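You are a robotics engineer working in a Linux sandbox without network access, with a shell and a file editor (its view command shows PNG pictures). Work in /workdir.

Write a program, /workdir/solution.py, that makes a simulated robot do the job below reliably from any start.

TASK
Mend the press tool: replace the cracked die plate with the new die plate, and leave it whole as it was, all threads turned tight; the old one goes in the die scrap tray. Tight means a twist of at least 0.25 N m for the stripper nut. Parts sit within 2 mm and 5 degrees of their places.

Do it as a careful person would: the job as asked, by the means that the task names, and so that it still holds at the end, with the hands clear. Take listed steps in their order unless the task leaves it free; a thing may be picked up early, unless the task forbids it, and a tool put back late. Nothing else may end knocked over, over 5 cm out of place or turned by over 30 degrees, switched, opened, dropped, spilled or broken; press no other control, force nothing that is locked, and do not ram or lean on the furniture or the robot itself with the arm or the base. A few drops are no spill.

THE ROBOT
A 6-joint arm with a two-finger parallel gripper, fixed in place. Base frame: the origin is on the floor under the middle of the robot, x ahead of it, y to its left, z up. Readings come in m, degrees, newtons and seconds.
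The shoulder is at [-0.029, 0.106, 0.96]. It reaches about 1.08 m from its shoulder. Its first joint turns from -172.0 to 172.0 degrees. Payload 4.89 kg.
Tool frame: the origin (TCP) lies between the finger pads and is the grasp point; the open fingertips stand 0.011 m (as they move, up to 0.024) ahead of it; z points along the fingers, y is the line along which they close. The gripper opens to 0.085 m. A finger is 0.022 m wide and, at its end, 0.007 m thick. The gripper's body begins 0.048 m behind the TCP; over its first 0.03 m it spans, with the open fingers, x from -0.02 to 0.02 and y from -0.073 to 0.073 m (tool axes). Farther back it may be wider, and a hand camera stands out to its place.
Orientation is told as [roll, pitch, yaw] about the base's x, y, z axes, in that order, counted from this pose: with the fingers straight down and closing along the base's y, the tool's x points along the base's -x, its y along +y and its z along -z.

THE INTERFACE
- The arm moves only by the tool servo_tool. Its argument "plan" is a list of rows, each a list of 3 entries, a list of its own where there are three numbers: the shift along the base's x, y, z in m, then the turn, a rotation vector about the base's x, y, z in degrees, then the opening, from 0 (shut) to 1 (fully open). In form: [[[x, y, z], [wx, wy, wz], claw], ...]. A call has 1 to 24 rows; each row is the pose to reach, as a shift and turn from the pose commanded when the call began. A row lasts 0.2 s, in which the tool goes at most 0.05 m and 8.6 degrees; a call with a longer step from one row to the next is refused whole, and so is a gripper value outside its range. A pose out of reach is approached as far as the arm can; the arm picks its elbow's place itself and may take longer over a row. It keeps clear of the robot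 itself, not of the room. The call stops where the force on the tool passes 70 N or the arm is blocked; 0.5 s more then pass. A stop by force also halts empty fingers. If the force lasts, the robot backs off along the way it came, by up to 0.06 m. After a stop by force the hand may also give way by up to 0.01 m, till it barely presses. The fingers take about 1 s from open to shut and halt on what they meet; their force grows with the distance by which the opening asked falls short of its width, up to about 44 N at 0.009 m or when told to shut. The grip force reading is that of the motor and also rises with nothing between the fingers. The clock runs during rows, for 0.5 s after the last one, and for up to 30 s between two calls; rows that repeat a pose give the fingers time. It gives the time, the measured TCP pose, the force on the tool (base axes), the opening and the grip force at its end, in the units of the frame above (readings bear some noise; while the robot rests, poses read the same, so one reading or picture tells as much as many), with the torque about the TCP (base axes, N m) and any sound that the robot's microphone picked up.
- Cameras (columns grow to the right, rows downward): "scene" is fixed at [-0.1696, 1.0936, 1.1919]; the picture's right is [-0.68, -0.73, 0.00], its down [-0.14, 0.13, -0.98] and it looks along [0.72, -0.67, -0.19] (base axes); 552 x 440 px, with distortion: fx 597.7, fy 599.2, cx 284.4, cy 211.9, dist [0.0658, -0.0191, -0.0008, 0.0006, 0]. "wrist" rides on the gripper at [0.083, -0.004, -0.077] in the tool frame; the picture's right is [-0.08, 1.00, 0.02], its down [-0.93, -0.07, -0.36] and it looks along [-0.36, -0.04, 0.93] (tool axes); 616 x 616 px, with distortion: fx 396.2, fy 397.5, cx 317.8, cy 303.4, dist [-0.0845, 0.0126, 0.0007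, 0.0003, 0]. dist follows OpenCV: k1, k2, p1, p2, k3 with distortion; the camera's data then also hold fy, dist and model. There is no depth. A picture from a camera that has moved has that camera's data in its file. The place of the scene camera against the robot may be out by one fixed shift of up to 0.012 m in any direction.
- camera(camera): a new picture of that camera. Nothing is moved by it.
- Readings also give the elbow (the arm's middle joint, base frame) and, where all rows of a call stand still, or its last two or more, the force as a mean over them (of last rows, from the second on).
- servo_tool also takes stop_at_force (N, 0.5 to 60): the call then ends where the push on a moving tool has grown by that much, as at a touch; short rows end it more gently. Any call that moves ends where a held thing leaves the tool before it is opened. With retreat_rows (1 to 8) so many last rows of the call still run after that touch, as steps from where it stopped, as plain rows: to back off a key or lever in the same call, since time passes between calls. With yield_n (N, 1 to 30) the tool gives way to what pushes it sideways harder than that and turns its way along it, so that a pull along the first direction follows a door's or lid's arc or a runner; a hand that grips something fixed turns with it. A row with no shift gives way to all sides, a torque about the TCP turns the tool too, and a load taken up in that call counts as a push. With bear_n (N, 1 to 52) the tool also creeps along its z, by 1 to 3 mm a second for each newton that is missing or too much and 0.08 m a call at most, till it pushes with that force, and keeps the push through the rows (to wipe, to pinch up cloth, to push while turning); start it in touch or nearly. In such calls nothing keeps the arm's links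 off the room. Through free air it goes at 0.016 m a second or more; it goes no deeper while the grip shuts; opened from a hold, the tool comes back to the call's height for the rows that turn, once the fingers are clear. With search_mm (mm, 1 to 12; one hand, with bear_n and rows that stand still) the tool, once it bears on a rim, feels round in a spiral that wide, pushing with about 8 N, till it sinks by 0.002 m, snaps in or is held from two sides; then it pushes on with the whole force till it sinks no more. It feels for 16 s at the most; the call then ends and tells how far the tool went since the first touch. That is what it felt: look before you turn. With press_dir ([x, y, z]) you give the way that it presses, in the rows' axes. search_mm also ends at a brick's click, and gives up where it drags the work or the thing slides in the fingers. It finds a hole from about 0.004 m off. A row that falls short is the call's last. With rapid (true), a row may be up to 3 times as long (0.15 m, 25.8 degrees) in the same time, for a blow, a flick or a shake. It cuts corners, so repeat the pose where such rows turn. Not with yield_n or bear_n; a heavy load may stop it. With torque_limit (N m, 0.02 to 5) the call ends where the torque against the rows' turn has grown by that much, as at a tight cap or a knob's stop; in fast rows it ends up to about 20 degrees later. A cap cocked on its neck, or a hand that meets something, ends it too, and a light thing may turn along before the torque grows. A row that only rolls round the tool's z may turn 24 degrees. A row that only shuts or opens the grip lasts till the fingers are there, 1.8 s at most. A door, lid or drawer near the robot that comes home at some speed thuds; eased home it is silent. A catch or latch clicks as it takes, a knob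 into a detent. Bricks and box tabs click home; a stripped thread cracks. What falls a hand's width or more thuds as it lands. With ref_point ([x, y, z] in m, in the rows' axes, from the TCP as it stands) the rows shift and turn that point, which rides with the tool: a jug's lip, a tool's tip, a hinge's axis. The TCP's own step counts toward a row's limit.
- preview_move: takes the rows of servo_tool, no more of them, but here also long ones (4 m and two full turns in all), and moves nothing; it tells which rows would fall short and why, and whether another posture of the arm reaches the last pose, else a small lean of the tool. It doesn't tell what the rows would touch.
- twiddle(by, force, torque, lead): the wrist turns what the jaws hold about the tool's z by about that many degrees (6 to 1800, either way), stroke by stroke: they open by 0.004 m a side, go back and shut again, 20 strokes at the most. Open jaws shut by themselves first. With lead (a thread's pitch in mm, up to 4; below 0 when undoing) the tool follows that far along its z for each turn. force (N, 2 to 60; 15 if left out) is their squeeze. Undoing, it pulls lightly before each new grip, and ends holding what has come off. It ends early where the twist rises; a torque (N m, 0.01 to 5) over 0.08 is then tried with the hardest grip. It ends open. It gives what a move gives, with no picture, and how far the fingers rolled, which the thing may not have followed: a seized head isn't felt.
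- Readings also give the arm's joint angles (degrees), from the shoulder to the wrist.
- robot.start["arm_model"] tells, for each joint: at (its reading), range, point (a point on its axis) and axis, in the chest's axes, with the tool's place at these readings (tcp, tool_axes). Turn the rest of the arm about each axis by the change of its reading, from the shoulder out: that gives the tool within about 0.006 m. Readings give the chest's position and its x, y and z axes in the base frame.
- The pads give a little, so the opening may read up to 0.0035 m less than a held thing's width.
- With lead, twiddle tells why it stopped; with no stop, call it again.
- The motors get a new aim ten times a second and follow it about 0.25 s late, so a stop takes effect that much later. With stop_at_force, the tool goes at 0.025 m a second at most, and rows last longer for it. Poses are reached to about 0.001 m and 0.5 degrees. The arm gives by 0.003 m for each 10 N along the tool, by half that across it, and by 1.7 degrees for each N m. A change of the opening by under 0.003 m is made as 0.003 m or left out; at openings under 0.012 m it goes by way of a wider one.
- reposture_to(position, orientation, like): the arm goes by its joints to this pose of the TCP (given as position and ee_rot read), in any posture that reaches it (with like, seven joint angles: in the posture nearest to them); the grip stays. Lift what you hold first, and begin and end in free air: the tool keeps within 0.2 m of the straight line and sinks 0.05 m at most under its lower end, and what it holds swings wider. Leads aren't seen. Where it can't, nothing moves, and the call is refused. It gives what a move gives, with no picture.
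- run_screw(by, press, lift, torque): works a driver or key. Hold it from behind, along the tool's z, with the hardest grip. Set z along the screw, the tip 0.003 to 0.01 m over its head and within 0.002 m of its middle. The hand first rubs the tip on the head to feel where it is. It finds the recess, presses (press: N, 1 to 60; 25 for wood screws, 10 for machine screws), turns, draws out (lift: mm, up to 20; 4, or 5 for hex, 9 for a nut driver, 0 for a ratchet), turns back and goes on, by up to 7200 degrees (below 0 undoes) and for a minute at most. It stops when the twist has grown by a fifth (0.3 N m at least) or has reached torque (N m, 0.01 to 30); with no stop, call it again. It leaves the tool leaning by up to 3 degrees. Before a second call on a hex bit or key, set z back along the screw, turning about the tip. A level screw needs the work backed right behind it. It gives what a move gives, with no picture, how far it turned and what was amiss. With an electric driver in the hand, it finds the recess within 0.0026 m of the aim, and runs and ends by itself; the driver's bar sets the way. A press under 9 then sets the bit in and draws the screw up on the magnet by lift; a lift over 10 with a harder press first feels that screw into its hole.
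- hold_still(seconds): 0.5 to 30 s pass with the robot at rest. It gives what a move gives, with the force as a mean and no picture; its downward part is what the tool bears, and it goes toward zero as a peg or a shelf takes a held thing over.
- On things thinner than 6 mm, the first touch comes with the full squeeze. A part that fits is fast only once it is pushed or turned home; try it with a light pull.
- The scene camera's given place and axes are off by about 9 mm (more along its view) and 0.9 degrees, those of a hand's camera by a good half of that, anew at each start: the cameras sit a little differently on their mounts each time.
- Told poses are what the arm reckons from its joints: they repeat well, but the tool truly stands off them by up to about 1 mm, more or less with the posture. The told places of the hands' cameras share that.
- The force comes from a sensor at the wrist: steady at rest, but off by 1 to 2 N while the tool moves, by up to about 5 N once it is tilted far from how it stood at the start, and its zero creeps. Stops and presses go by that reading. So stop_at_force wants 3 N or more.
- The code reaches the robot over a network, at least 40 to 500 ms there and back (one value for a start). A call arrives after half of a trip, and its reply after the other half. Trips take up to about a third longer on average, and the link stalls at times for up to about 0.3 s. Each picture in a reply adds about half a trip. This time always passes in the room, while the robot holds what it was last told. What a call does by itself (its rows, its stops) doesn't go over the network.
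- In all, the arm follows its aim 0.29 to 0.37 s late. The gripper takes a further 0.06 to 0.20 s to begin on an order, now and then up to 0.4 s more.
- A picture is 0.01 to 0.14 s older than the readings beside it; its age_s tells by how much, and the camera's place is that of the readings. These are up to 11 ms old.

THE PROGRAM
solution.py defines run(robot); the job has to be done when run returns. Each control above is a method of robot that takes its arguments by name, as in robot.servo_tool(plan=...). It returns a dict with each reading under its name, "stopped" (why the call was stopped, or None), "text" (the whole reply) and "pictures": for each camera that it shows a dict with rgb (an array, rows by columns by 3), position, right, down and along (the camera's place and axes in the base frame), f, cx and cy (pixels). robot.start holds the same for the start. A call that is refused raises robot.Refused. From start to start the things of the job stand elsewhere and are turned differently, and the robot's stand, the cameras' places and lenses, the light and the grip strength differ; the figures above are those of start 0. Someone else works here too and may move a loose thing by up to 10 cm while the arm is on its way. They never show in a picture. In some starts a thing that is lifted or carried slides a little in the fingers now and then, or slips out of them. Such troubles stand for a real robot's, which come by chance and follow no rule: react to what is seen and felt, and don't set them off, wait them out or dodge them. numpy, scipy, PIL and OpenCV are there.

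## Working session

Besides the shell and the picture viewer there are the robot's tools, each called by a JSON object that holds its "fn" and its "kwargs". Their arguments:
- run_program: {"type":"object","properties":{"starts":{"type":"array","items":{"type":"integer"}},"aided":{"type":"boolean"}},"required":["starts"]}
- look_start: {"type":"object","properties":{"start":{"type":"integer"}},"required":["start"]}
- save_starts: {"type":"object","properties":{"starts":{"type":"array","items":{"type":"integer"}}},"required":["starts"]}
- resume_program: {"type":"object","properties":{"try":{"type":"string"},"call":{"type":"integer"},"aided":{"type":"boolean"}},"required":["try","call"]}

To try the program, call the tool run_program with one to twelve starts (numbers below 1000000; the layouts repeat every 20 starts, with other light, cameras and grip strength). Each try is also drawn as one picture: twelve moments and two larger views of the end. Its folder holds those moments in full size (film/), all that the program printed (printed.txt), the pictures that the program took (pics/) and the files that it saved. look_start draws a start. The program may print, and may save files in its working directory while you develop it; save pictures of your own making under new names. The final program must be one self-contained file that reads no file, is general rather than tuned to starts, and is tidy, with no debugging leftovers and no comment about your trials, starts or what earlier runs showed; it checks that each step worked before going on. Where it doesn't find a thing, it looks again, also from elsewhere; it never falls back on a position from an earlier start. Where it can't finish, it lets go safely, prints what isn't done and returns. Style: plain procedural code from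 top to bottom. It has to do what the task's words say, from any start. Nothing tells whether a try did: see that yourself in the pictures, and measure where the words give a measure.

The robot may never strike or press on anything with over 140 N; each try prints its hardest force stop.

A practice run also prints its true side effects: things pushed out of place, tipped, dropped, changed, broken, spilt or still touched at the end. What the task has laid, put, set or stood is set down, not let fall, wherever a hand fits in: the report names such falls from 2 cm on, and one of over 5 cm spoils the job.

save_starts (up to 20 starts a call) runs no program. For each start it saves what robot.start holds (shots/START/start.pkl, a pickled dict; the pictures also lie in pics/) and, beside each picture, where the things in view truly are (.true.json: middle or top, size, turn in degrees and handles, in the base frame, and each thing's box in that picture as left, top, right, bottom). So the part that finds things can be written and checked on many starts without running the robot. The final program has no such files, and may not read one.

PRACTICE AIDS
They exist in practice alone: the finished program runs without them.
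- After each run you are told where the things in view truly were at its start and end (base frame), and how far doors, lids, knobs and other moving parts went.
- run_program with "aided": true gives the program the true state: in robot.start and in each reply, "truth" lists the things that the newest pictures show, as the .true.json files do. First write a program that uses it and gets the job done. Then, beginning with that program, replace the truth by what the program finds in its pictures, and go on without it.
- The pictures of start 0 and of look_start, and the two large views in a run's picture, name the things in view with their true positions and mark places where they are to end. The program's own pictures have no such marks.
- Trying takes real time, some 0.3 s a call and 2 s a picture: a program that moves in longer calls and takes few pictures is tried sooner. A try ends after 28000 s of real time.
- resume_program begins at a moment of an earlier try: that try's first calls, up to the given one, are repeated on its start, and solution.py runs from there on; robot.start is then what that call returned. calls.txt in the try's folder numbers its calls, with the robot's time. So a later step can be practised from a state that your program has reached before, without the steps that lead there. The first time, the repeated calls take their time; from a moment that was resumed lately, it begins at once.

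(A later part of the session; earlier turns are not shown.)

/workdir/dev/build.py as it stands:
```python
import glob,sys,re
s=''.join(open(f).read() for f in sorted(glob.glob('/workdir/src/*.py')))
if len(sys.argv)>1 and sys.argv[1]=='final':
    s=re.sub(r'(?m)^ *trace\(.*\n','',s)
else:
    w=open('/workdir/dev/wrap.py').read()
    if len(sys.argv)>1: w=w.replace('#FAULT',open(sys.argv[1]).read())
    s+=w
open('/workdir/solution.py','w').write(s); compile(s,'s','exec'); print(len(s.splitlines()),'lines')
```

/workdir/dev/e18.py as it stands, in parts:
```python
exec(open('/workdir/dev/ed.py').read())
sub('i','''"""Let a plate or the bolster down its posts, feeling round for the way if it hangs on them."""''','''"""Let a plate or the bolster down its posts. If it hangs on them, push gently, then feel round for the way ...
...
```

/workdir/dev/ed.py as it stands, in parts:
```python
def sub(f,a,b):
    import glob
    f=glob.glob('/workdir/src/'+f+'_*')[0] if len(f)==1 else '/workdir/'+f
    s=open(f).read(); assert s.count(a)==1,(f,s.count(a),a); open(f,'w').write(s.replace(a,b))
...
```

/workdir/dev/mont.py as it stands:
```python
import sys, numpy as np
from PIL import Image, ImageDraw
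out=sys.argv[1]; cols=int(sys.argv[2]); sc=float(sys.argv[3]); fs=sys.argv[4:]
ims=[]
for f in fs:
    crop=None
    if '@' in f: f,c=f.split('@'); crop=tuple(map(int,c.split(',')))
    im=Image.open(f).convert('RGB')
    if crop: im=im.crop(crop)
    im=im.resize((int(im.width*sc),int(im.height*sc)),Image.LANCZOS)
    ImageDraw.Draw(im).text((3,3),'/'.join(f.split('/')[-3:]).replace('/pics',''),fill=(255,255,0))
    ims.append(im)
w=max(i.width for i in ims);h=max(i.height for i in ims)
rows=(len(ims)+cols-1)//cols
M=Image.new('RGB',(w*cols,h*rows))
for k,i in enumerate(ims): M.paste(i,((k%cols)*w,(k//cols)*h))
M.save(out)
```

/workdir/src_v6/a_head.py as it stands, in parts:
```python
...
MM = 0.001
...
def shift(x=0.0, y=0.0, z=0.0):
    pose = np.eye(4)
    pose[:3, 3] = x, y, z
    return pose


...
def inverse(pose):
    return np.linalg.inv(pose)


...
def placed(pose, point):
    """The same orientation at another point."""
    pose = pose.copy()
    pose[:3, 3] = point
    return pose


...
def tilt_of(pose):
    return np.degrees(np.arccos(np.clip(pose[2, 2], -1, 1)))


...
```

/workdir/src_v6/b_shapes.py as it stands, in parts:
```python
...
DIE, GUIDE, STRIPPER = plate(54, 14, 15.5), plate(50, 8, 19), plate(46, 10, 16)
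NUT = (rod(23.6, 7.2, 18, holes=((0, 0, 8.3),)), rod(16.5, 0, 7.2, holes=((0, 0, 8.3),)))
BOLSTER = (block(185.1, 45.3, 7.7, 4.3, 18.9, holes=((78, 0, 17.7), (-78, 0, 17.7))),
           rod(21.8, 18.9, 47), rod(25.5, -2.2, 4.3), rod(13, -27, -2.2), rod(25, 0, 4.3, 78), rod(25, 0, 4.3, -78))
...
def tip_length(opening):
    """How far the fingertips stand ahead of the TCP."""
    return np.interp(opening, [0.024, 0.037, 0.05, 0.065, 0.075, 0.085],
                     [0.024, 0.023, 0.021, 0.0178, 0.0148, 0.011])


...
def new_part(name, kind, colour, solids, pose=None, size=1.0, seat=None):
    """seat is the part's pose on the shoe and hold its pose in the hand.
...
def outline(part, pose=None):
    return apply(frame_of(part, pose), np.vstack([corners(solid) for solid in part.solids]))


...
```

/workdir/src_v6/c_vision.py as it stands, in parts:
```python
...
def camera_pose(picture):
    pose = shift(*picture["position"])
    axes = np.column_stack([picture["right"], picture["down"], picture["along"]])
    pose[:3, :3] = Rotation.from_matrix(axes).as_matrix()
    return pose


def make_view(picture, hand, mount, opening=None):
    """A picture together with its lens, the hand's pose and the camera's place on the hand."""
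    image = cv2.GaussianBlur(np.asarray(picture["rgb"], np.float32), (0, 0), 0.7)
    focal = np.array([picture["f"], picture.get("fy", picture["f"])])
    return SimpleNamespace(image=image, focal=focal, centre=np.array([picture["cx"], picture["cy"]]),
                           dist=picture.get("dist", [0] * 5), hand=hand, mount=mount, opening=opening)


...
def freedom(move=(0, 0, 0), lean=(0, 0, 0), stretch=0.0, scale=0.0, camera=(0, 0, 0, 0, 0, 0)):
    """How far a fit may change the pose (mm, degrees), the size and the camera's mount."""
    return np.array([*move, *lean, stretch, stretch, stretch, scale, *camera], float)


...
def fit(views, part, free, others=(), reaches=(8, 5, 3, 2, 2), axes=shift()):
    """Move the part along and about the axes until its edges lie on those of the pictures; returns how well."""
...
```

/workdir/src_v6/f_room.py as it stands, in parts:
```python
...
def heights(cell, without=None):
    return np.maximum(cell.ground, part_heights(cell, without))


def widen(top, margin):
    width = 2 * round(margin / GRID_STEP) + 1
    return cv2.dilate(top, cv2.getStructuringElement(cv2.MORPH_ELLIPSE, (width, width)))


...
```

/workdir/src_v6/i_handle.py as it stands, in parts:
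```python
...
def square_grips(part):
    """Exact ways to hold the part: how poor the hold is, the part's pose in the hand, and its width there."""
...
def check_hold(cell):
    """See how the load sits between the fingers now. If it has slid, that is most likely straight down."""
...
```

View /workdir/dev/m.png

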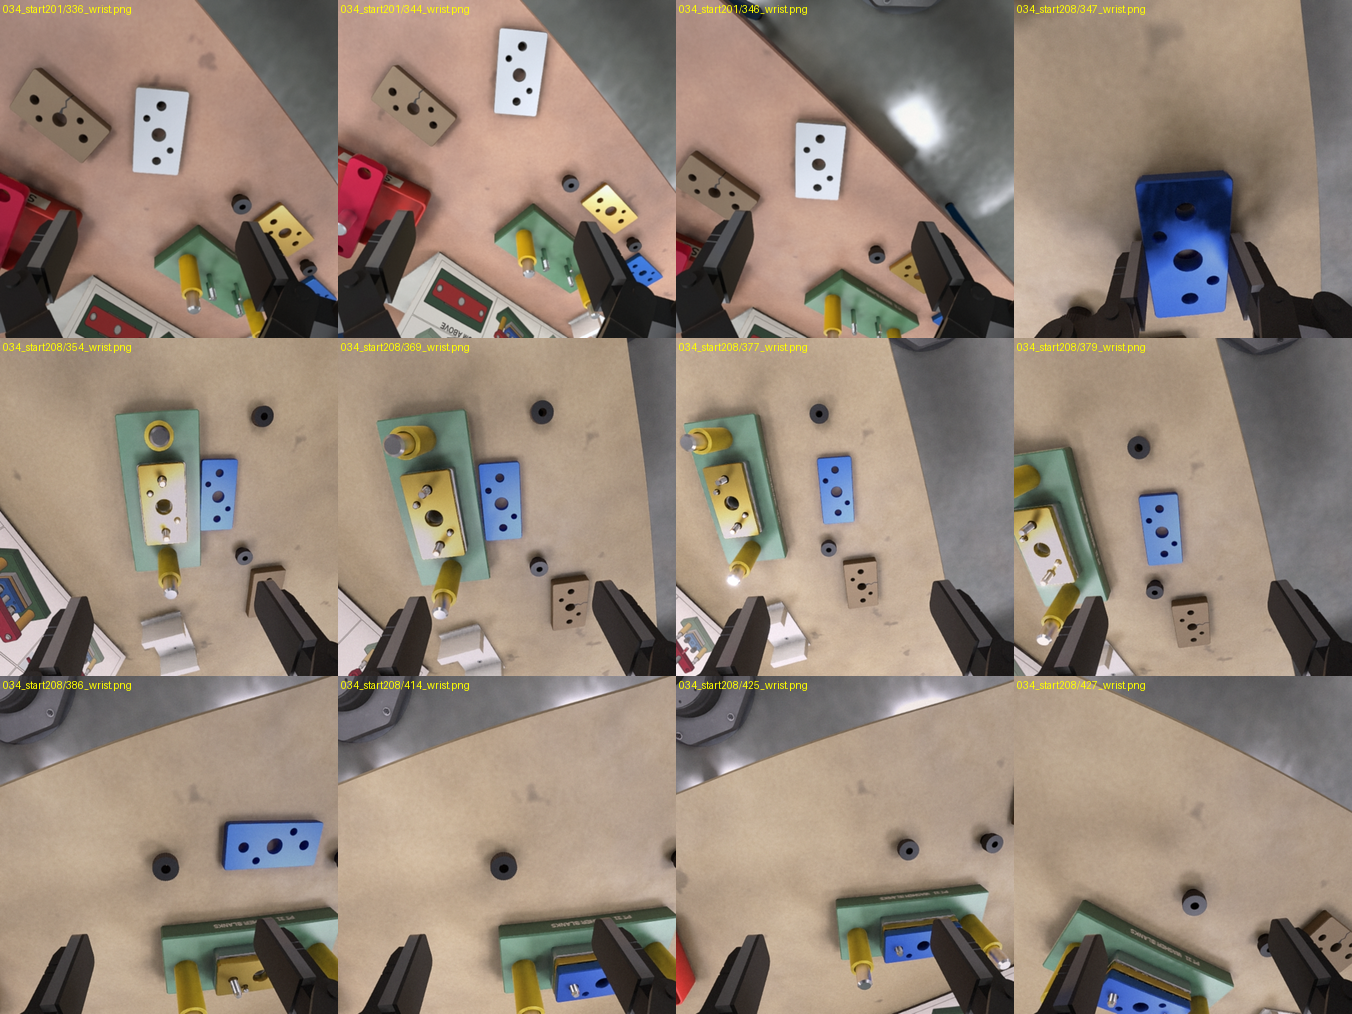

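```bash
cd /workdir && cat dev/ed.py; grep -n "def travel" -A8 src/*.py | head -14; grep -n "for drop, pitch" src/*.py; cat dev/f1.py
```

```text
def sub(f,a,b):
    import glob
    f=glob.glob('/workdir/src/'+f+'_*')[0] if len(f)==1 else '/workdir/'+f
    s=open(f).read(); assert s.count(a)==1,(f,s.count(a),a); open(f,'w').write(s.replace(a,b))
def fn(f,name,new):
    import glob,re
    f=glob.glob('/workdir/src/'+f+'_*')[0]; s=open(f).read(); a=s.index('def '+name+'('); m=re.search(r'\n\n\n',s[a:]); b=a+m.end() if m else len(s)
    open(f,'w').write(s[:a]+(new.strip('\n')+('\n\n\n' if m else '\n') if new else '')+s[b:])
src/f_room.py:119:def travel(cell, goal):
src/f_room.py-120-    """Go over everything on the way to the goal, or to straight above it if it is too low for that.
src/f_room.py-121-
src/f_room.py-122-    A load is carried no higher than it has to be, and rather round things than over them.
src/f_room.py-123-    """
src/f_room.py-124-    here, top = hand_of(cell), np.maximum(widen(heights(cell, cell.load), 0.01), 0.008) + 0.012
src/f_room.py-125-    stops = [here, goal]
src/f_room.py-126-    if cell.load:
src/f_room.py-127-        detours = [[here, shift(*0.11 * turn(z=yaw_of(end) + angle)[:3, 0]) @ end, goal]
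src/i_handle.py:291:    for drop, pitch in product((0, 0.005, 0.01), (0, -12, 12)):
_rng = np.random.default_rng(); _S['drops'] = 0
def _fault(s, k):
    c = _S['cell']
    if c is None or not c.load or len(k) > 1 or len(k['plan']) < 7 or _S['drops'] >= 6 or _rng.random() > .25: return
    i = int(_rng.integers(0, len(k['plan']) - 2)); o = min(1, (c.reading['opening'] + .008) / .085); _S['drops'] += 1
    plan = [[a, b, o if j >= i else g] for j, (a, b, g) in enumerate(k['plan'][:i + 3])]
    s.r.servo_tool(plan=plan); r = dict(s.r.servo_tool(plan=[[[0, 0, 0], [0, 0, 0], 0]] * 2)); _S['calls'] += 2
    trace('INJECT', c.load.name, r['position'], r['opening'], 'height', (r['position'][2] - c.bench) * 1000)
    r['stopped'] = 'the held thing left the tool'
    return r
_S['fault'] = _fault
```

```bash
cd /workdir && cat > dev/e19.py <<'E'
exec(open('/workdir/dev/ed.py').read())
sub('f','''def travel(cell, goal):''','''def clearance(cell):
    """The room to leave under the hand: enough for a load to slide down to the very fingertips."""
    if not cell.load:
        return 0.012
    overlap = outline(cell.load, cell.load.hold)[:, 2].max() + tip_length(cell.reading["opening"])
    return np.clip(overlap + MM, 0.012, 0.026)


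def travel(cell, goal):''')
sub('f','np.maximum(widen(heights(cell, cell.load), 0.01), 0.008) + 0.012','np.maximum(widen(heights(cell, cell.load), 0.01) + clearance(cell), 0.02)')
sub('i','product((0, 0.005, 0.01), (0, -12, 12))','product(np.arange(0, clearance(cell), 0.005), (0, -12, 12))')
E
python dev/e19.py; python dev/lint.py | grep -v unused; python dev/build.py final
cat > dev/t41.py <<'E'
exec(open('/workdir/dev/dv.py').read())
def P(run,n):
    f=f'/workdir/runs/{run}/pics/{n:03d}_wrist'; p=json.load(open(f+'.json')); p['rgb']=cv2.imread(f+'.png')[...,::-1]; return p
run='034_start201'
c0=camera_pose(P(run,0)); mount=placed(c0,[-.083,-.004,.077]); 
def view(n):
    p=P(run,n); return make_view(p,camera_pose(p)@inverse(mount),mount,.044)
v=view(514); print(tilt_of(v.hand))
b=new_part('b','bolster','red',BOLSTER,v.hand@shift(z=-.022),0.985)
print(fit([v],b,freedom((8,8,8),(1,3,3)),(),(20,14,10,6,4,3,2),v.hand)); b.hold=inverse(v.hand)@b.pose; print(b.hold[:3,3]*1000)
cell=SimpleNamespace(view=view(518),load=b,reading=dict(opening=.044))
t=time.time(); print(clearance(cell)); check_hold(cell); print(b.hold[:3,3]*1000,time.time()-t, clearance(cell))
for S,k in ((DIE,'plate'),(GUIDE,'plate'),(STRIPPER,'plate'),(NUT,'nut')):
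    p=new_part('p',k,'x',S,shift(),1.0); _,p.hold,w=next(square_grips(p)); cell.load=p; cell.reading['opening']=w; print(k,clearance(cell))
E
python dev/t41.py
```

```text
1654 lines
0.09994870726029605
0.8480858442533802
[  1.82   3.85 -25.27]
0.026
hold b 0.954041729916285 False [  0.72   0.15 -19.14] [ 0.    0.13 -0.06]
[  2.54   4.   -44.41] 0.5045161247253418 0.024886695621999123
plate 0.0137
plate 0.012
plate 0.012
nut 0.012900000000000002
```

{"fn": "run_program", "kwargs": {"starts": [212,213,214,215,216,217,218,219,220,221,222,223], "aided": false}}

```text
start 212: the program ran to its end; ended at 1640 s after 491 calls; force stops 0; side effects: none; picture: runs/035_start212/film.png
truly, at the start (base frame, m): new die plate middle [0.569, 0.249, 0.743], turned -147.0 degrees; strip guide plate middle [0.753, 0.285, 0.776], turned -93.0 degrees; stripper plate middle [0.753, 0.285, 0.784], turned -93.0 degrees; stop collar middle [0.756, 0.361, 0.784], turned -93.0 degrees; stop collar middle [0.75, 0.209, 0.784], turned -93.0 degrees; punch bolster middle [0.753, 0.285, 0.821], turned -93.0 degrees; stripper nut middle [0.754, 0.315, 0.798], turned -92.0 degrees; stripper nut middle [0.752, 0.255, 0.798], turned -92.0 degrees; cracked die plate middle [0.753, 0.285, 0.765], turned -93.0 degrees; die scrap tray top [0.699, 0.044, 0.741], turned -115.0 degrees
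truly, at the end (base frame, m): new die plate middle [0.753, 0.285, 0.765], turned -92.0 degrees; strip guide plate middle [0.753, 0.285, 0.776], turned -92.0 degrees; stripper plate middle [0.753, 0.285, 0.784], turned -93.0 degrees; stop collar middle [0.756, 0.361, 0.784], turned -92.0 degrees; stop collar middle [0.75, 0.209, 0.784], turned -93.0 degrees; punch bolster middle [0.753, 0.285, 0.821], turned -93.0 degrees; stripper nut middle [0.755, 0.315, 0.798], turned -86.0 degrees; stripper nut middle [0.752, 0.255, 0.798], turned 71.0 degrees; cracked die plate middle [0.699, 0.044, 0.748], turned -114.0 degrees; die scrap tray top [0.7, 0.044, 0.741], turned -115.0 degrees; die scrap tray middle [0.7, 0.044, 0.755], turned -115.0 degrees; die shoe middle [0.753, 0.285, 0.784], turned -93.0 degrees
The left nut is tight: it took 0.42 N m.
The right nut: the fingers did not shut on it.
The right nut is tight: it took 0.40 N m.
The press tool is mended and the cracked die plate is in the scrap tray.

start 213: the program ran to its end; ended at 1615 s after 491 calls; force stops 0; side effects: none; picture: runs/035_start213/film.png
truly, at the start (base frame, m): new die plate middle [0.632, 0.087, 0.753], turned 172.0 degrees; strip guide plate middle [0.746, 0.375, 0.785], turned -104.0 degrees; stripper plate middle [0.746, 0.375, 0.794], turned -104.0 degrees; stop collar middle [0.764, 0.449, 0.794], turned -104.0 degrees; stop collar middle [0.727, 0.3, 0.794], turned -104.0 degrees; punch bolster middle [0.746, 0.375, 0.832], turned -104.0 degrees; stripper nut middle [0.753, 0.404, 0.808], turned -104.0 degrees; stripper nut middle [0.739, 0.345, 0.808], turned -104.0 degrees; cracked die plate middle [0.746, 0.375, 0.775], turned -104.0 degrees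; die scrap tray top [0.778, 0.056, 0.75], turned -91.0 degrees; die scrap tray middle [0.778, 0.056, 0.763], turned -91.0 degrees
truly, at the end (base frame, m): new die plate middle [0.745, 0.373, 0.775], turned -104.0 degrees; strip guide plate middle [0.745, 0.373, 0.785], turned -104.0 degrees; stripper plate middle [0.745, 0.373, 0.794], turned -104.0 degrees; stop collar middle [0.763, 0.448, 0.794], turned -104.0 degrees; stop collar middle [0.727, 0.299, 0.794], turned -104.0 degrees; punch bolster middle [0.745, 0.373, 0.832], turned -104.0 degrees; stripper nut middle [0.752, 0.403, 0.808], turned 2.0 degrees; stripper nut middle [0.738, 0.343, 0.808], turned -93.0 degrees; cracked die plate middle [0.779, 0.056, 0.757], turned -91.0 degrees; die scrap tray top [0.779, 0.056, 0.75], turned -91.0 degrees; die scrap tray middle [0.779, 0.056, 0.763], turned -91.0 degrees; die shoe middle [0.745, 0.373, 0.794], turned -104.0 degrees; leaflet middle [1.027, 0.329, 0.878], turned -90.0 degrees
The left nut is tight: it took 0.38 N m.
The right nut is tight: it took 0.37 N m.
The cracked die plate: the fingers met something on the way.
The press tool is mended and the cracked die plate is in the scrap tray.

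start 214: the program ran to its end; ended at 1668 s after 500 calls; force stops 0; side effects: none; picture: runs/035_start214/film.png
truly, at the start (base frame, m): new die plate middle [0.543, -0.02, 0.751], turned -7.0 degrees; strip guide plate middle [0.767, 0.192, 0.786], turned -108.0 degrees; stripper plate middle [0.767, 0.192, 0.795], turned -108.0 degrees; stop collar middle [0.792, 0.269, 0.795], turned -108.0 degrees; stop collar middle [0.741, 0.115, 0.795], turned -108.0 degrees; punch bolster middle [0.767, 0.192, 0.835], turned -108.0 degrees; stripper nut middle [0.777, 0.222, 0.81], turned -108.0 degrees; stripper nut middle [0.757, 0.161, 0.81], turned -108.0 degrees; cracked die plate middle [0.767, 0.192, 0.774], turned -108.0 degrees; die scrap tray top [0.716, -0.084, 0.748], turned -87.0 degrees; die shoe middle [0.767, 0.192, 0.795], turned -108.0 degrees
truly, at the end (base frame, m): new die plate middle [0.767, 0.192, 0.774], turned 71.0 degrees; strip guide plate middle [0.767, 0.192, 0.786], turned -109.0 degrees; stripper plate middle [0.767, 0.192, 0.795], turned -108.0 degrees; stop collar middle [0.792, 0.269, 0.795], turned -108.0 degrees; stop collar middle [0.741, 0.115, 0.795], turned -108.0 degrees; punch bolster middle [0.767, 0.192, 0.835], turned -109.0 degrees; stripper nut middle [0.777, 0.222, 0.81], turned 38.0 degrees; stripper nut middle [0.757, 0.161, 0.81], turned 33.0 degrees; cracked die plate middle [0.716, -0.085, 0.755], turned -87.0 degrees; die scrap tray top [0.716, -0.084, 0.748], turned -87.0 degrees; die scrap tray middle [0.716, -0.084, 0.761], turned -87.0 degrees; die shoe middle [0.767, 0.192, 0.795], turned -108.0 degrees; leaflet middle [1.048, 0.181, 0.884], turned -89.0 degrees
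The left nut is tight: it took 0.39 N m.
The right nut is tight: it took 0.38 N m.
The press tool is mended and the cracked die plate is in the scrap tray.

start 215: the program ran to its end; ended at 1590 s after 512 calls; force stops 0; side effects: none; picture: runs/035_start215/film.png
truly, at the start (base frame, m): new die plate middle [0.683, 0.281, 0.738], turned -40.0 degrees; strip guide plate middle [0.804, 0.446, 0.773], turned -78.0 degrees; stripper plate middle [0.804, 0.446, 0.782], turned -78.0 degrees; stop collar middle [0.787, 0.527, 0.782], turned -78.0 degrees; stop collar middle [0.821, 0.365, 0.782], turned -78.0 degrees; punch bolster middle [0.804, 0.446, 0.823], turned -78.0 degrees; stripper nut middle [0.797, 0.478, 0.797], turned -78.0 degrees; stripper nut middle [0.811, 0.414, 0.797], turned -78.0 degrees; cracked die plate middle [0.804, 0.446, 0.761], turned -78.0 degrees; die scrap tray top [0.845, 0.149, 0.734], turned -84.0 degrees
truly, at the end (base frame, m): new die plate middle [0.804, 0.446, 0.761], turned -78.0 degrees; strip guide plate middle [0.804, 0.446, 0.773], turned -78.0 degrees; stripper plate middle [0.804, 0.446, 0.782], turned -78.0 degrees; stop collar middle [0.787, 0.527, 0.782], turned -78.0 degrees; stop collar middle [0.821, 0.365, 0.782], turned -78.0 degrees; punch bolster middle [0.804, 0.446, 0.823], turned -78.0 degrees; stripper nut middle [0.797, 0.478, 0.797], turned -131.0 degrees; stripper nut middle [0.811, 0.414, 0.797], turned -138.0 degrees; cracked die plate middle [0.846, 0.149, 0.741], turned -84.0 degrees; die scrap tray top [0.845, 0.149, 0.734], turned -84.0 degrees; die scrap tray middle [0.845, 0.149, 0.747], turned -84.0 degrees; die shoe middle [0.804, 0.446, 0.782],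 turned -78.0 degrees; leaflet middle [1.061, 0.486, 0.87], turned -86.0 degrees
The left nut is tight: it took 0.39 N m.
The right nut is tight: it took 0.37 N m.
The press tool is mended and the cracked die plate is in the scrap tray.

start 216: the program ran to its end; ended at 1610 s after 463 calls; force stops 0; side effects: none; picture: runs/035_start216/film.png
truly, at the start (base frame, m): new die plate middle [0.624, -0.004, 0.752], turned 121.0 degrees; strip guide plate middle [0.772, 0.141, 0.785], turned -102.0 degrees; stripper plate middle [0.772, 0.141, 0.794], turned -102.0 degrees; stop collar middle [0.788, 0.218, 0.794], turned -102.0 degrees; stop collar middle [0.756, 0.064, 0.794], turned -102.0 degrees; punch bolster middle [0.772, 0.141, 0.833], turned -102.0 degrees; stripper nut middle [0.778, 0.172, 0.808], turned -102.0 degrees; stripper nut middle [0.766, 0.111, 0.808], turned -102.0 degrees; cracked die plate middle [0.772, 0.141, 0.774], turned -102.0 degrees; die scrap tray top [0.824, -0.117, 0.749], turned -118.0 degrees
truly, at the end (base frame, m): new die plate middle [0.772, 0.141, 0.774], turned 79.0 degrees; strip guide plate middle [0.772, 0.141, 0.785], turned -102.0 degrees; stripper plate middle [0.772, 0.141, 0.794], turned -102.0 degrees; stop collar middle [0.788, 0.218, 0.794], turned -102.0 degrees; stop collar middle [0.756, 0.064, 0.794], turned -102.0 degrees; punch bolster middle [0.772, 0.141, 0.833], turned -102.0 degrees; stripper nut middle [0.778, 0.172, 0.808], turned -129.0 degrees; stripper nut middle [0.766, 0.111, 0.808], turned 14.0 degrees; cracked die plate middle [0.826, -0.117, 0.756], turned -118.0 degrees; die scrap tray top [0.824, -0.117, 0.749], turned -118.0 degrees; die scrap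 tray middle [0.824, -0.117, 0.764], turned -118.0 degrees; die shoe middle [0.772, 0.141, 0.794], turned -102.0 degrees; leaflet middle [1.008, 0.175, 0.87], turned -120.0 degrees
The left nut is tight: it took 0.40 N m.
The right nut is tight: it took 0.38 N m.
The press tool is mended and the cracked die plate is in the scrap tray.

start 217: the program ran to its end; ended at 1583 s after 456 calls; force stops 0; side effects: none; picture: runs/035_start217/film.png
truly, at the start (base frame, m): new die plate middle [0.671, 0.046, 0.748], turned 178.0 degrees; strip guide plate middle [0.78, 0.444, 0.779], turned -98.0 degrees; stripper plate middle [0.78, 0.444, 0.787], turned -98.0 degrees; stop collar middle [0.79, 0.515, 0.787], turned -98.0 degrees; stop collar middle [0.769, 0.373, 0.787], turned -98.0 degrees; punch bolster middle [0.78, 0.444, 0.822], turned -98.0 degrees; stripper nut middle [0.784, 0.472, 0.8], turned -98.0 degrees; stripper nut middle [0.776, 0.415, 0.8], turned -98.0 degrees; cracked die plate middle [0.78, 0.444, 0.769], turned -98.0 degrees; die scrap tray top [0.627, 0.357, 0.746], turned 90.0 degrees; die scrap tray middle [0.627, 0.357, 0.759], turned 90.0 degrees
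truly, at the end (base frame, m): new die plate middle [0.783, 0.436, 0.769], turned -109.0 degrees; strip guide plate middle [0.783, 0.435, 0.779], turned -109.0 degrees; stripper plate middle [0.783, 0.436, 0.787], turned -109.0 degrees; stop collar middle [0.807, 0.504, 0.787], turned -109.0 degrees; stop collar middle [0.76, 0.367, 0.787], turned -107.0 degrees; punch bolster middle [0.783, 0.436, 0.822], turned -109.0 degrees; stripper nut middle [0.793, 0.463, 0.8], turned 35.0 degrees; stripper nut middle [0.774, 0.408, 0.8], turned -70.0 degrees; cracked die plate middle [0.628, 0.356, 0.752], turned -89.0 degrees; die scrap tray top [0.627, 0.357, 0.746], turned 90.0 degrees; die scrap tray middle [0.627, 0.357, 0.759], turned 90.0 degrees; die shoe middle [0.783, 0.436, 0.787], turned -109.0 degrees
The left nut is tight: it took 0.40 N m.
The right nut is tight: it took 0.38 N m.
The press tool is mended and the cracked die plate is in the scrap tray.

start 218: the program ran to its end; ended at 1763 s after 537 calls; force stops 0; side effects: none; picture: runs/035_start218/film.png
truly, at the start (base frame, m): new die plate middle [0.675, 0.35, 0.747], turned -59.0 degrees; strip guide plate middle [0.792, 0.484, 0.779], turned -77.0 degrees; stripper plate middle [0.792, 0.484, 0.788], turned -77.0 degrees; stop collar middle [0.775, 0.557, 0.788], turned -77.0 degrees; stop collar middle [0.808, 0.41, 0.788], turned -77.0 degrees; punch bolster middle [0.792, 0.484, 0.825], turned -77.0 degrees; stripper nut middle [0.785, 0.513, 0.801], turned -77.0 degrees; stripper nut middle [0.798, 0.454, 0.801], turned -77.0 degrees; cracked die plate middle [0.792, 0.484, 0.769], turned -77.0 degrees; die scrap tray top [0.915, 0.169, 0.744], turned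 -85.0 degrees
truly, at the end (base frame, m): new die plate middle [0.793, 0.483, 0.769], turned -77.0 degrees; strip guide plate middle [0.793, 0.483, 0.779], turned -77.0 degrees; stripper plate middle [0.793, 0.483, 0.788], turned -77.0 degrees; stop collar middle [0.776, 0.556, 0.788], turned -77.0 degrees; stop collar middle [0.81, 0.41, 0.788], turned -77.0 degrees; punch bolster middle [0.793, 0.483, 0.825], turned -77.0 degrees; stripper nut middle [0.786, 0.512, 0.801], turned 45.0 degrees; stripper nut middle [0.8, 0.454, 0.801], turned 76.0 degrees; cracked die plate middle [0.915, 0.17, 0.751], turned -85.0 degrees; die scrap tray top [0.915, 0.169, 0.744], turned -85.0 degrees; die scrap tray middle [0.915, 0.169, 0.757], turned -85.0 degrees; die shoe middle [0.793, 0.483, 0.788], turned -77.0 degrees; leaflet middle [1.141, 0.529, 0.864], turned -95.0 degrees
The new die plate: the fingers met something on the way.
The left nut is tight: it took 0.36 N m.
The right nut is tight: it took 0.38 N m.
The press tool is mended and the cracked die plate is in the scrap tray.

start 219: the program ran to its end; ended at 2071 s after 574 calls; force stops 0; side effects: none; picture: runs/035_start219/film.png
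truly, at the start (base frame, m): new die plate middle [0.588, 0.349, 0.742], turned -71.0 degrees; strip guide plate middle [0.659, 0.523, 0.774], turned -65.0 degrees; stripper plate middle [0.659, 0.523, 0.782], turned -65.0 degrees; stop collar middle [0.628, 0.59, 0.782], turned -65.0 degrees; stop collar middle [0.691, 0.456, 0.782], turned -65.0 degrees; punch bolster middle [0.659, 0.523, 0.818], turned -65.0 degrees; stripper nut middle [0.647, 0.55, 0.795], turned -65.0 degrees; stripper nut middle [0.672, 0.496, 0.795], turned -65.0 degrees; cracked die plate middle [0.659, 0.523, 0.763], turned -65.0 degrees; die scrap tray top [0.757, 0.213, 0.739], turned -101.0 degrees
truly, at the end (base frame, m): new die plate middle [0.659, 0.523, 0.763], turned -65.0 degrees; strip guide plate middle [0.659, 0.523, 0.774], turned -65.0 degrees; stripper plate middle [0.659, 0.523, 0.782], turned -65.0 degrees; stop collar middle [0.628, 0.59, 0.782], turned -65.0 degrees; stop collar middle [0.691, 0.455, 0.782], turned -65.0 degrees; punch bolster middle [0.659, 0.523, 0.818], turned -65.0 degrees; stripper nut middle [0.647, 0.55, 0.795], turned 24.0 degrees; stripper nut middle [0.672, 0.496, 0.795], turned 43.0 degrees; cracked die plate middle [0.758, 0.212, 0.746], turned -101.0 degrees; die scrap tray top [0.757, 0.213, 0.739], turned -101.0 degrees; die scrap tray middle [0.757, 0.213, 0.752], turned -101.0 degrees; die shoe middle [0.659, 0.523, 0.782], turned -65.0 degrees
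The stripper plate: it slipped out of the fingers.
The left nut: it is not between the fingers.
The left nut is tight: it took 0.37 N m.
The right nut is tight: it took 0.38 N m.
The press tool is mended and the cracked die plate is in the scrap tray.

start 220: the program ran to its end; ended at 1557 s after 467 calls; force stops 0; side effects: none; picture: runs/035_start220/film.png
truly, at the start (base frame, m): new die plate middle [0.66, 0.2, 0.749], turned -97.0 degrees; strip guide plate middle [0.754, 0.397, 0.78], turned -103.0 degrees; stripper plate middle [0.754, 0.397, 0.789], turned -103.0 degrees; stop collar middle [0.771, 0.47, 0.789], turned -103.0 degrees; stop collar middle [0.737, 0.325, 0.789], turned -103.0 degrees; punch bolster middle [0.754, 0.397, 0.825], turned -103.0 degrees; stripper nut middle [0.761, 0.426, 0.802], turned -103.0 degrees; stripper nut middle [0.748, 0.369, 0.802], turned -103.0 degrees; cracked die plate middle [0.754, 0.397, 0.77], turned -103.0 degrees; die scrap tray top [0.806, 0.095, 0.746], turned -101.0 degrees
truly, at the end (base frame, m): new die plate middle [0.754, 0.397, 0.77], turned -103.0 degrees; strip guide plate middle [0.754, 0.398, 0.78], turned -103.0 degrees; stripper plate middle [0.754, 0.398, 0.789], turned -104.0 degrees; stop collar middle [0.771, 0.47, 0.789], turned -103.0 degrees; stop collar middle [0.737, 0.325, 0.789], turned -103.0 degrees; punch bolster middle [0.754, 0.397, 0.825], turned -103.0 degrees; stripper nut middle [0.761, 0.426, 0.802], turned 36.0 degrees; stripper nut middle [0.747, 0.369, 0.802], turned 33.0 degrees; cracked die plate middle [0.806, 0.094, 0.753], turned -101.0 degrees; die scrap tray top [0.806, 0.095, 0.746], turned -101.0 degrees; die scrap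 tray middle [0.806, 0.095, 0.759], turned -101.0 degrees; die shoe middle [0.754, 0.397, 0.789], turned -103.0 degrees; leaflet middle [1.012, 0.383, 0.877], turned -86.0 degrees
The left nut is tight: it took 0.37 N m.
The right nut is tight: it took 0.39 N m.
The press tool is mended and the cracked die plate is in the scrap tray.

start 221: the program ran to its end; ended at 1720 s after 541 calls; force stops 0; side effects: none; picture: runs/035_start221/film.png
truly, at the start (base frame, m): new die plate middle [0.584, 0.145, 0.746], turned -143.0 degrees; strip guide plate middle [0.694, 0.372, 0.779], turned -92.0 degrees; stripper plate middle [0.694, 0.372, 0.787], turned -92.0 degrees; stop collar middle [0.697, 0.449, 0.788], turned -92.0 degrees; stop collar middle [0.692, 0.295, 0.788], turned -92.0 degrees; punch bolster middle [0.694, 0.372, 0.825], turned -92.0 degrees; stripper nut middle [0.695, 0.403, 0.801], turned -92.0 degrees; stripper nut middle [0.693, 0.342, 0.801], turned -92.0 degrees; cracked die plate middle [0.694, 0.372, 0.768], turned -92.0 degrees; die shoe middle [0.694, 0.372, 0.788], turned -92.0 degrees
truly, at the end (base frame, m): new die plate middle [0.694, 0.372, 0.768], turned -92.0 degrees; strip guide plate middle [0.694, 0.372, 0.779], turned -92.0 degrees; stripper plate middle [0.694, 0.372, 0.787], turned -92.0 degrees; stop collar middle [0.697, 0.449, 0.788], turned -92.0 degrees; stop collar middle [0.692, 0.295, 0.788], turned -92.0 degrees; punch bolster middle [0.694, 0.372, 0.825], turned -92.0 degrees; stripper nut middle [0.695, 0.402, 0.801], turned 37.0 degrees; stripper nut middle [0.693, 0.341, 0.801], turned -99.0 degrees; cracked die plate middle [0.805, 0.067, 0.75], turned -79.0 degrees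; die scrap tray top [0.805, 0.069, 0.744], turned -79.0 degrees; die scrap tray middle [0.805, 0.069, 0.758], turned -79.0 degrees; die shoe middle [0.694, 0.372, 0.788], turned -92.0 degrees; leaflet middle [0.957, 0.44, 0.883], turned -96.0 degrees
The left nut: it slipped out of the fingers.
The left nut is tight: it took 0.38 N m.
The right nut is tight: it took 0.42 N m.
The punch bolster: it slipped out of the fingers.
The press tool is mended and the cracked die plate is in the scrap tray.

start 222: the program ran to its end; ended at 1651 s after 512 calls; force stops 0; side effects: none; picture: runs/035_start222/film.png
truly, at the start (base frame, m): new die plate middle [0.67, 0.283, 0.746], turned 89.0 degrees; strip guide plate middle [0.802, 0.381, 0.781], turned -97.0 degrees; stripper plate middle [0.802, 0.381, 0.791], turned -97.0 degrees; stop collar middle [0.812, 0.464, 0.791], turned -97.0 degrees; stop collar middle [0.792, 0.298, 0.791], turned -97.0 degrees; punch bolster middle [0.802, 0.381, 0.832], turned -97.0 degrees; stripper nut middle [0.806, 0.414, 0.806], turned -97.0 degrees; stripper nut middle [0.798, 0.348, 0.806], turned -97.0 degrees; cracked die plate middle [0.802, 0.381, 0.769], turned -97.0 degrees; die scrap tray top [0.88, 0.106, 0.742], turned -59.0 degrees
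truly, at the end (base frame, m): new die plate middle [0.802, 0.381, 0.769], turned 83.0 degrees; strip guide plate middle [0.802, 0.381, 0.781], turned -97.0 degrees; stripper plate middle [0.802, 0.381, 0.791], turned -97.0 degrees; stop collar middle [0.812, 0.464, 0.791], turned -97.0 degrees; stop collar middle [0.792, 0.298, 0.791], turned -97.0 degrees; punch bolster middle [0.802, 0.381, 0.832], turned -97.0 degrees; stripper nut middle [0.806, 0.414, 0.806], turned -111.0 degrees; stripper nut middle [0.798, 0.348, 0.806], turned -95.0 degrees; cracked die plate middle [0.881, 0.106, 0.75], turned -60.0 degrees; die scrap tray top [0.88, 0.106, 0.742], turned -59.0 degrees; die scrap tray middle [0.88, 0.106, 0.755], turned -59.0 degrees; die shoe middle [0.802, 0.381, 0.791], turned -97.0 degrees; leaflet middle [1.045, 0.469, 0.868], turned -106.0 degrees
The left nut is tight: it took 0.40 N m.
The right nut is tight: it took 0.38 N m.
The press tool is mended and the cracked die plate is in the scrap tray.

start 223: the program ran to its end; ended at 1598 s after 485 calls; force stops 0; side effects: none; picture: runs/035_start223/film.png
truly, at the start (base frame, m): new die plate middle [0.677, -0.014, 0.756], turned 81.0 degrees; strip guide plate middle [0.879, 0.129, 0.791], turned -93.0 degrees; stripper plate middle [0.879, 0.129, 0.8], turned -93.0 degrees; stop collar middle [0.882, 0.211, 0.8], turned -93.0 degrees; stop collar middle [0.875, 0.046, 0.8], turned -93.0 degrees; punch bolster middle [0.879, 0.129, 0.841], turned -93.0 degrees; stripper nut middle [0.88, 0.161, 0.815], turned -93.0 degrees; stripper nut middle [0.877, 0.096, 0.815], turned -93.0 degrees; cracked die plate middle [0.879, 0.129, 0.779], turned -93.0 degrees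; die scrap tray top [0.696, -0.18, 0.752], turned -174.0 degrees
truly, at the end (base frame, m): new die plate middle [0.877, 0.127, 0.779], turned 87.0 degrees; strip guide plate middle [0.877, 0.127, 0.791], turned -93.0 degrees; stripper plate middle [0.877, 0.127, 0.8], turned -93.0 degrees; stop collar middle [0.882, 0.21, 0.8], turned -93.0 degrees; stop collar middle [0.874, 0.045, 0.8], turned -93.0 degrees; punch bolster middle [0.877, 0.127, 0.841], turned -93.0 degrees; stripper nut middle [0.879, 0.16, 0.815], turned -3.0 degrees; stripper nut middle [0.876, 0.094, 0.815], turned -1.0 degrees; cracked die plate middle [0.694, -0.181, 0.76], turned 6.0 degrees; die scrap tray top [0.696, -0.18, 0.752], turned -174.0 degrees; die scrap tray middle [0.696, -0.18, 0.765], turned -174.0 degrees; die shoe middle [0.877, 0.127, 0.8], turned -93.0 degrees
The left nut is tight: it took 0.43 N m.
The right nut is tight: it took 0.45 N m.
The press tool is mended and the cracked die plate is in the scrap tray.
```

```bash
cd /workdir && rm -rf src_v7 && cp -r src src_v7 && cp solution.py dev/final_v7.py
cat > dev/pp.py <<'E'
import glob,json,sys,numpy as np
run=sys.argv[1]; a,b=map(int,sys.argv[2:4]) if len(sys.argv)>2 else (0,9999)
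cams=[l.split() for l in open(f'/workdir/runs/{run}/calls.txt') if 'camera' in l]
fs=sorted(glob.glob(f'/workdir/runs/{run}/pics/*.json'))[2:]
out=[]
for f,c in zip(fs,cams):
    p=json.load(open(f)); n=int(f.split('/')[-1][:3])
    if a<=n<=b: out.append('%d/c%s:%s y%.1f'%(n,c[0],','.join('%d'%(1000*x) for x in p['position']),np.degrees(np.arctan2(p['down'][1],p['down'][0]))))
print('  '.join(out))
E
python dev/pp.py 035_start217
```

```text
2/c2:670,335,1169 y30.7  5/c4:666,464,1075 y-4.7  7/c6:766,368,1004 y85.4  10/c8:706,459,994 y-5.1  12/c10:796,519,995 y-94.5  28/c21:557,154,1161 y18.8  31/c23:586,255,1022 y93.2  34/c25:555,51,991 y0.9  38/c28:526,328,1161 y37.3  41/c30:620,279,1021 y93.0  43/c32:764,368,1011 y84.9  54/c40:763,367,910 y84.8  59/c44:549,361,900 y3.4  67/c50:549,361,1041 y3.3  69/c52:594,474,1021 y43.6  72/c54:764,368,1011 y84.1  82/c62:761,339,900 y86.2  84/c64:788,339,900 y106.1  87/c66:787,339,901 y106.5  90/c68:788,338,901 y105.9  93/c70:788,338,903 y105.6  96/c72:788,339,906 y105.8  133/c105:849,390,908 y168.2  136/c108:746,496,870 y144.5  147/c118:632,600,931 y-35.7  149/c120:537,441,1021 y44.7  152/c122:762,368,1011 y84.5  161/c130:776,390,900 y92.1  163/c132:801,392,900 y111.9  166/c134:800,393,902 y112.2  169/c136:800,393,902 y112.4  172/c138:800,390,902 y112.7  175/c140:801,391,903 y111.9  178/c142:802,391,905 y111.6  198/c161:856,445,908 y171.2  201/c164:706,501,871 y174.0  212/c174:555,534,931 y-5.4  215/c177:686,212,1021 y20.8  217/c179:762,363,1012 y85.2  225/c187:762,362,886 y85.5  229/c191:789,170,865 y85.9  239/c200:787,169,992 y85.3  242/c203:533,520,1022 y49.5  244/c205:763,362,1012 y85.0  251/c212:763,361,877 y85.3  256/c216:604,531,865 y85.4  264/c224:605,528,992 y85.2  267/c227:584,160,1021 y19.2  269/c229:762,362,1012 y84.7  277/c237:764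,361,864 y86.0  282/c241:687,113,864 y85.7  291/c250:687,113,991 y85.7  293/c252:762,361,1011 y85.0  296/c255:593,53,991 y1.0  305/c263:593,54,843 y0.7  309/c267:762,361,914 y84.8  318/c276:762,361,1011 y85.4  320/c278:605,528,992 y85.8  329/c286:605,529,845 y85.4  333/c290:764,362,913 y85.8  342/c299:763,362,1012 y85.3  344/c301:788,168,991 y85.2  352/c309:787,167,845 y85.3  357/c313:763,362,914 y84.8  366/c322:762,361,1012 y85.2  368/c324:554,534,931 y-5.3  376/c332:554,534,851 y-5.3  380/c336:766,390,921 y85.3  389/c343:835,524,905 y-125.2  392/c345:834,524,903 y-125.6  394/c347:704,457,900 y15.4  409/c362:763,362,1011 y85.5  412/c364:634,600,932 y-35.4  417/c369:638,491,850 y54.5  420/c372:754,335,922 y82.8  431/c382:829,464,904 y-127.6  433/c384:827,463,901 y-127.8  436/c386:696,413,900 y3.0  455/c405:759,363,1011 y83.2  457/c407:717,343,1012 y73.8  459/c409:752,364,1012 y73.6  461/c411:551,360,1042 y3.0  469/c419:550,360,873 y3.4  473/c423:753,365,957 y73.6  483/c432:753,365,1012 y73.8  485/c434:622,278,1021 y93.0  487/c436:687,114,992 y84.0  495/c444:688,114,844 y85.7  498/c447:624,280,865 y93.3  505/c454:623,279,991 y93.3  507/c456:623,279,1021 y93.3
```

```bash
cd /workdir && python dev/pp.py 035_start219 395 540; echo; python dev/pp.py 035_start221 515 600; grep -n twiddle runs/035_start219/calls.txt | cut -d: -f2 | tr '\n' ';'
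```

```text
399/c353:695,454,1003 y117.1  401/c355:417,503,922 y-2.9  409/c363:492,423,843 y87.5  412/c366:683,481,915 y116.9  421/c374:675,622,905 y-112.4  424/c376:676,621,903 y-112.8  431/c383:696,455,1002 y116.8  433/c385:611,449,923 y85.8  435/c387:696,455,1004 y117.3  437/c389:446,564,923 y-3.0  439/c391:696,455,1003 y117.0  448/c399:637,473,894 y82.2  450/c401:638,472,894 y82.4  453/c403:639,471,895 y82.4  494/c443:725,552,903 y-180.0  497/c446:684,481,914 y117.6  508/c456:675,620,896 y-112.2  510/c458:674,621,894 y-112.6  513/c460:596,489,891 y49.3  529/c476:696,455,1003 y117.2  531/c478:446,564,923 y-2.7  539/c486:483,496,843 y57.3

520/c468:687,293,1010 y83.1  522/c470:729,59,1040 y5.4  530/c478:729,59,871 y5.1  537/c485:721,97,1090 y33.0  539/c487:666,85,1040 y24.7  542/c489:798,145,1021 y-84.5  544/c491:646,135,989 y-97.4  547/c494:686,294,1010 y83.0  549/c496:705,92,1039 y24.7  557/c504:734,195,903 y-66.9  561/c508:617,377,987 y-7.1  570/c517:687,293,1011 y82.9  573/c520:794,144,1020 y-83.8  575/c522:647,134,990 y-97.0  583/c530:647,135,841 y-97.0  586/c533:794,144,863 y-83.6  593/c539:794,145,990 y-83.7  595/c541:793,145,1019 y-83.2
59 151.9 s twiddle;61 158.3 s twiddle;63 193.3 s twiddle;65 228.8 s twiddle;67 264.2 s twiddle;69 299.7 s twiddle;127 468.8 s twiddle;129 504.9 s twiddle;131 541.0 s twiddle;133 577.1 s twiddle;373 1165.6 s twiddle;375 1236.4 s twiddle;377 1239.7 s twiddle;398 1331.2 s twiddle;400 1367.9 s twiddle;402 1405.4 s twiddle;455 1591.4 s twiddle;457 1655.5 s twiddle;459 1692.3 s twiddle;495 1825.1 s twiddle;497 1889.9 s twiddle;499 1927.2 s twiddle;
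```

```bash
cd /workdir && P=runs/035_start219/pics; Q=runs/035_start221/pics; python dev/mont.py dev/m.png 4 0.55 $P/401_wrist.png $P/409_wrist.png $P/412_wrist.png $P/421_wrist.png $P/424_wrist.png $P/431_wrist.png $P/433_wrist.png $P/448_wrist.png $Q/530_wrist.png $Q/537_wrist.png $Q/539_wrist.png $Q/557_wrist.png; sed -n 366,384p runs/035_start219/calls.txt | tr '\n' ';'
```

```text
366 1087.6 s camera;367 1089.1 s servo_tool;368 1091.0 s servo_tool;369 1093.5 s servo_tool;370 1095.5 s servo_tool;371 1097.5 s servo_tool;372 1098.6 s servo_tool;373 1165.6 s twiddle;374 1165.8 s camera;375 1236.4 s twiddle;376 1236.6 s camera;377 1239.7 s twiddle;378 1241.3 s servo_tool;379 1243.3 s servo_tool;380 1245.6 s servo_tool;381 1251.0 s servo_tool;382 1255.3 s servo_tool;383 1255.5 s camera;384 1263.6 s servo_tool;
```

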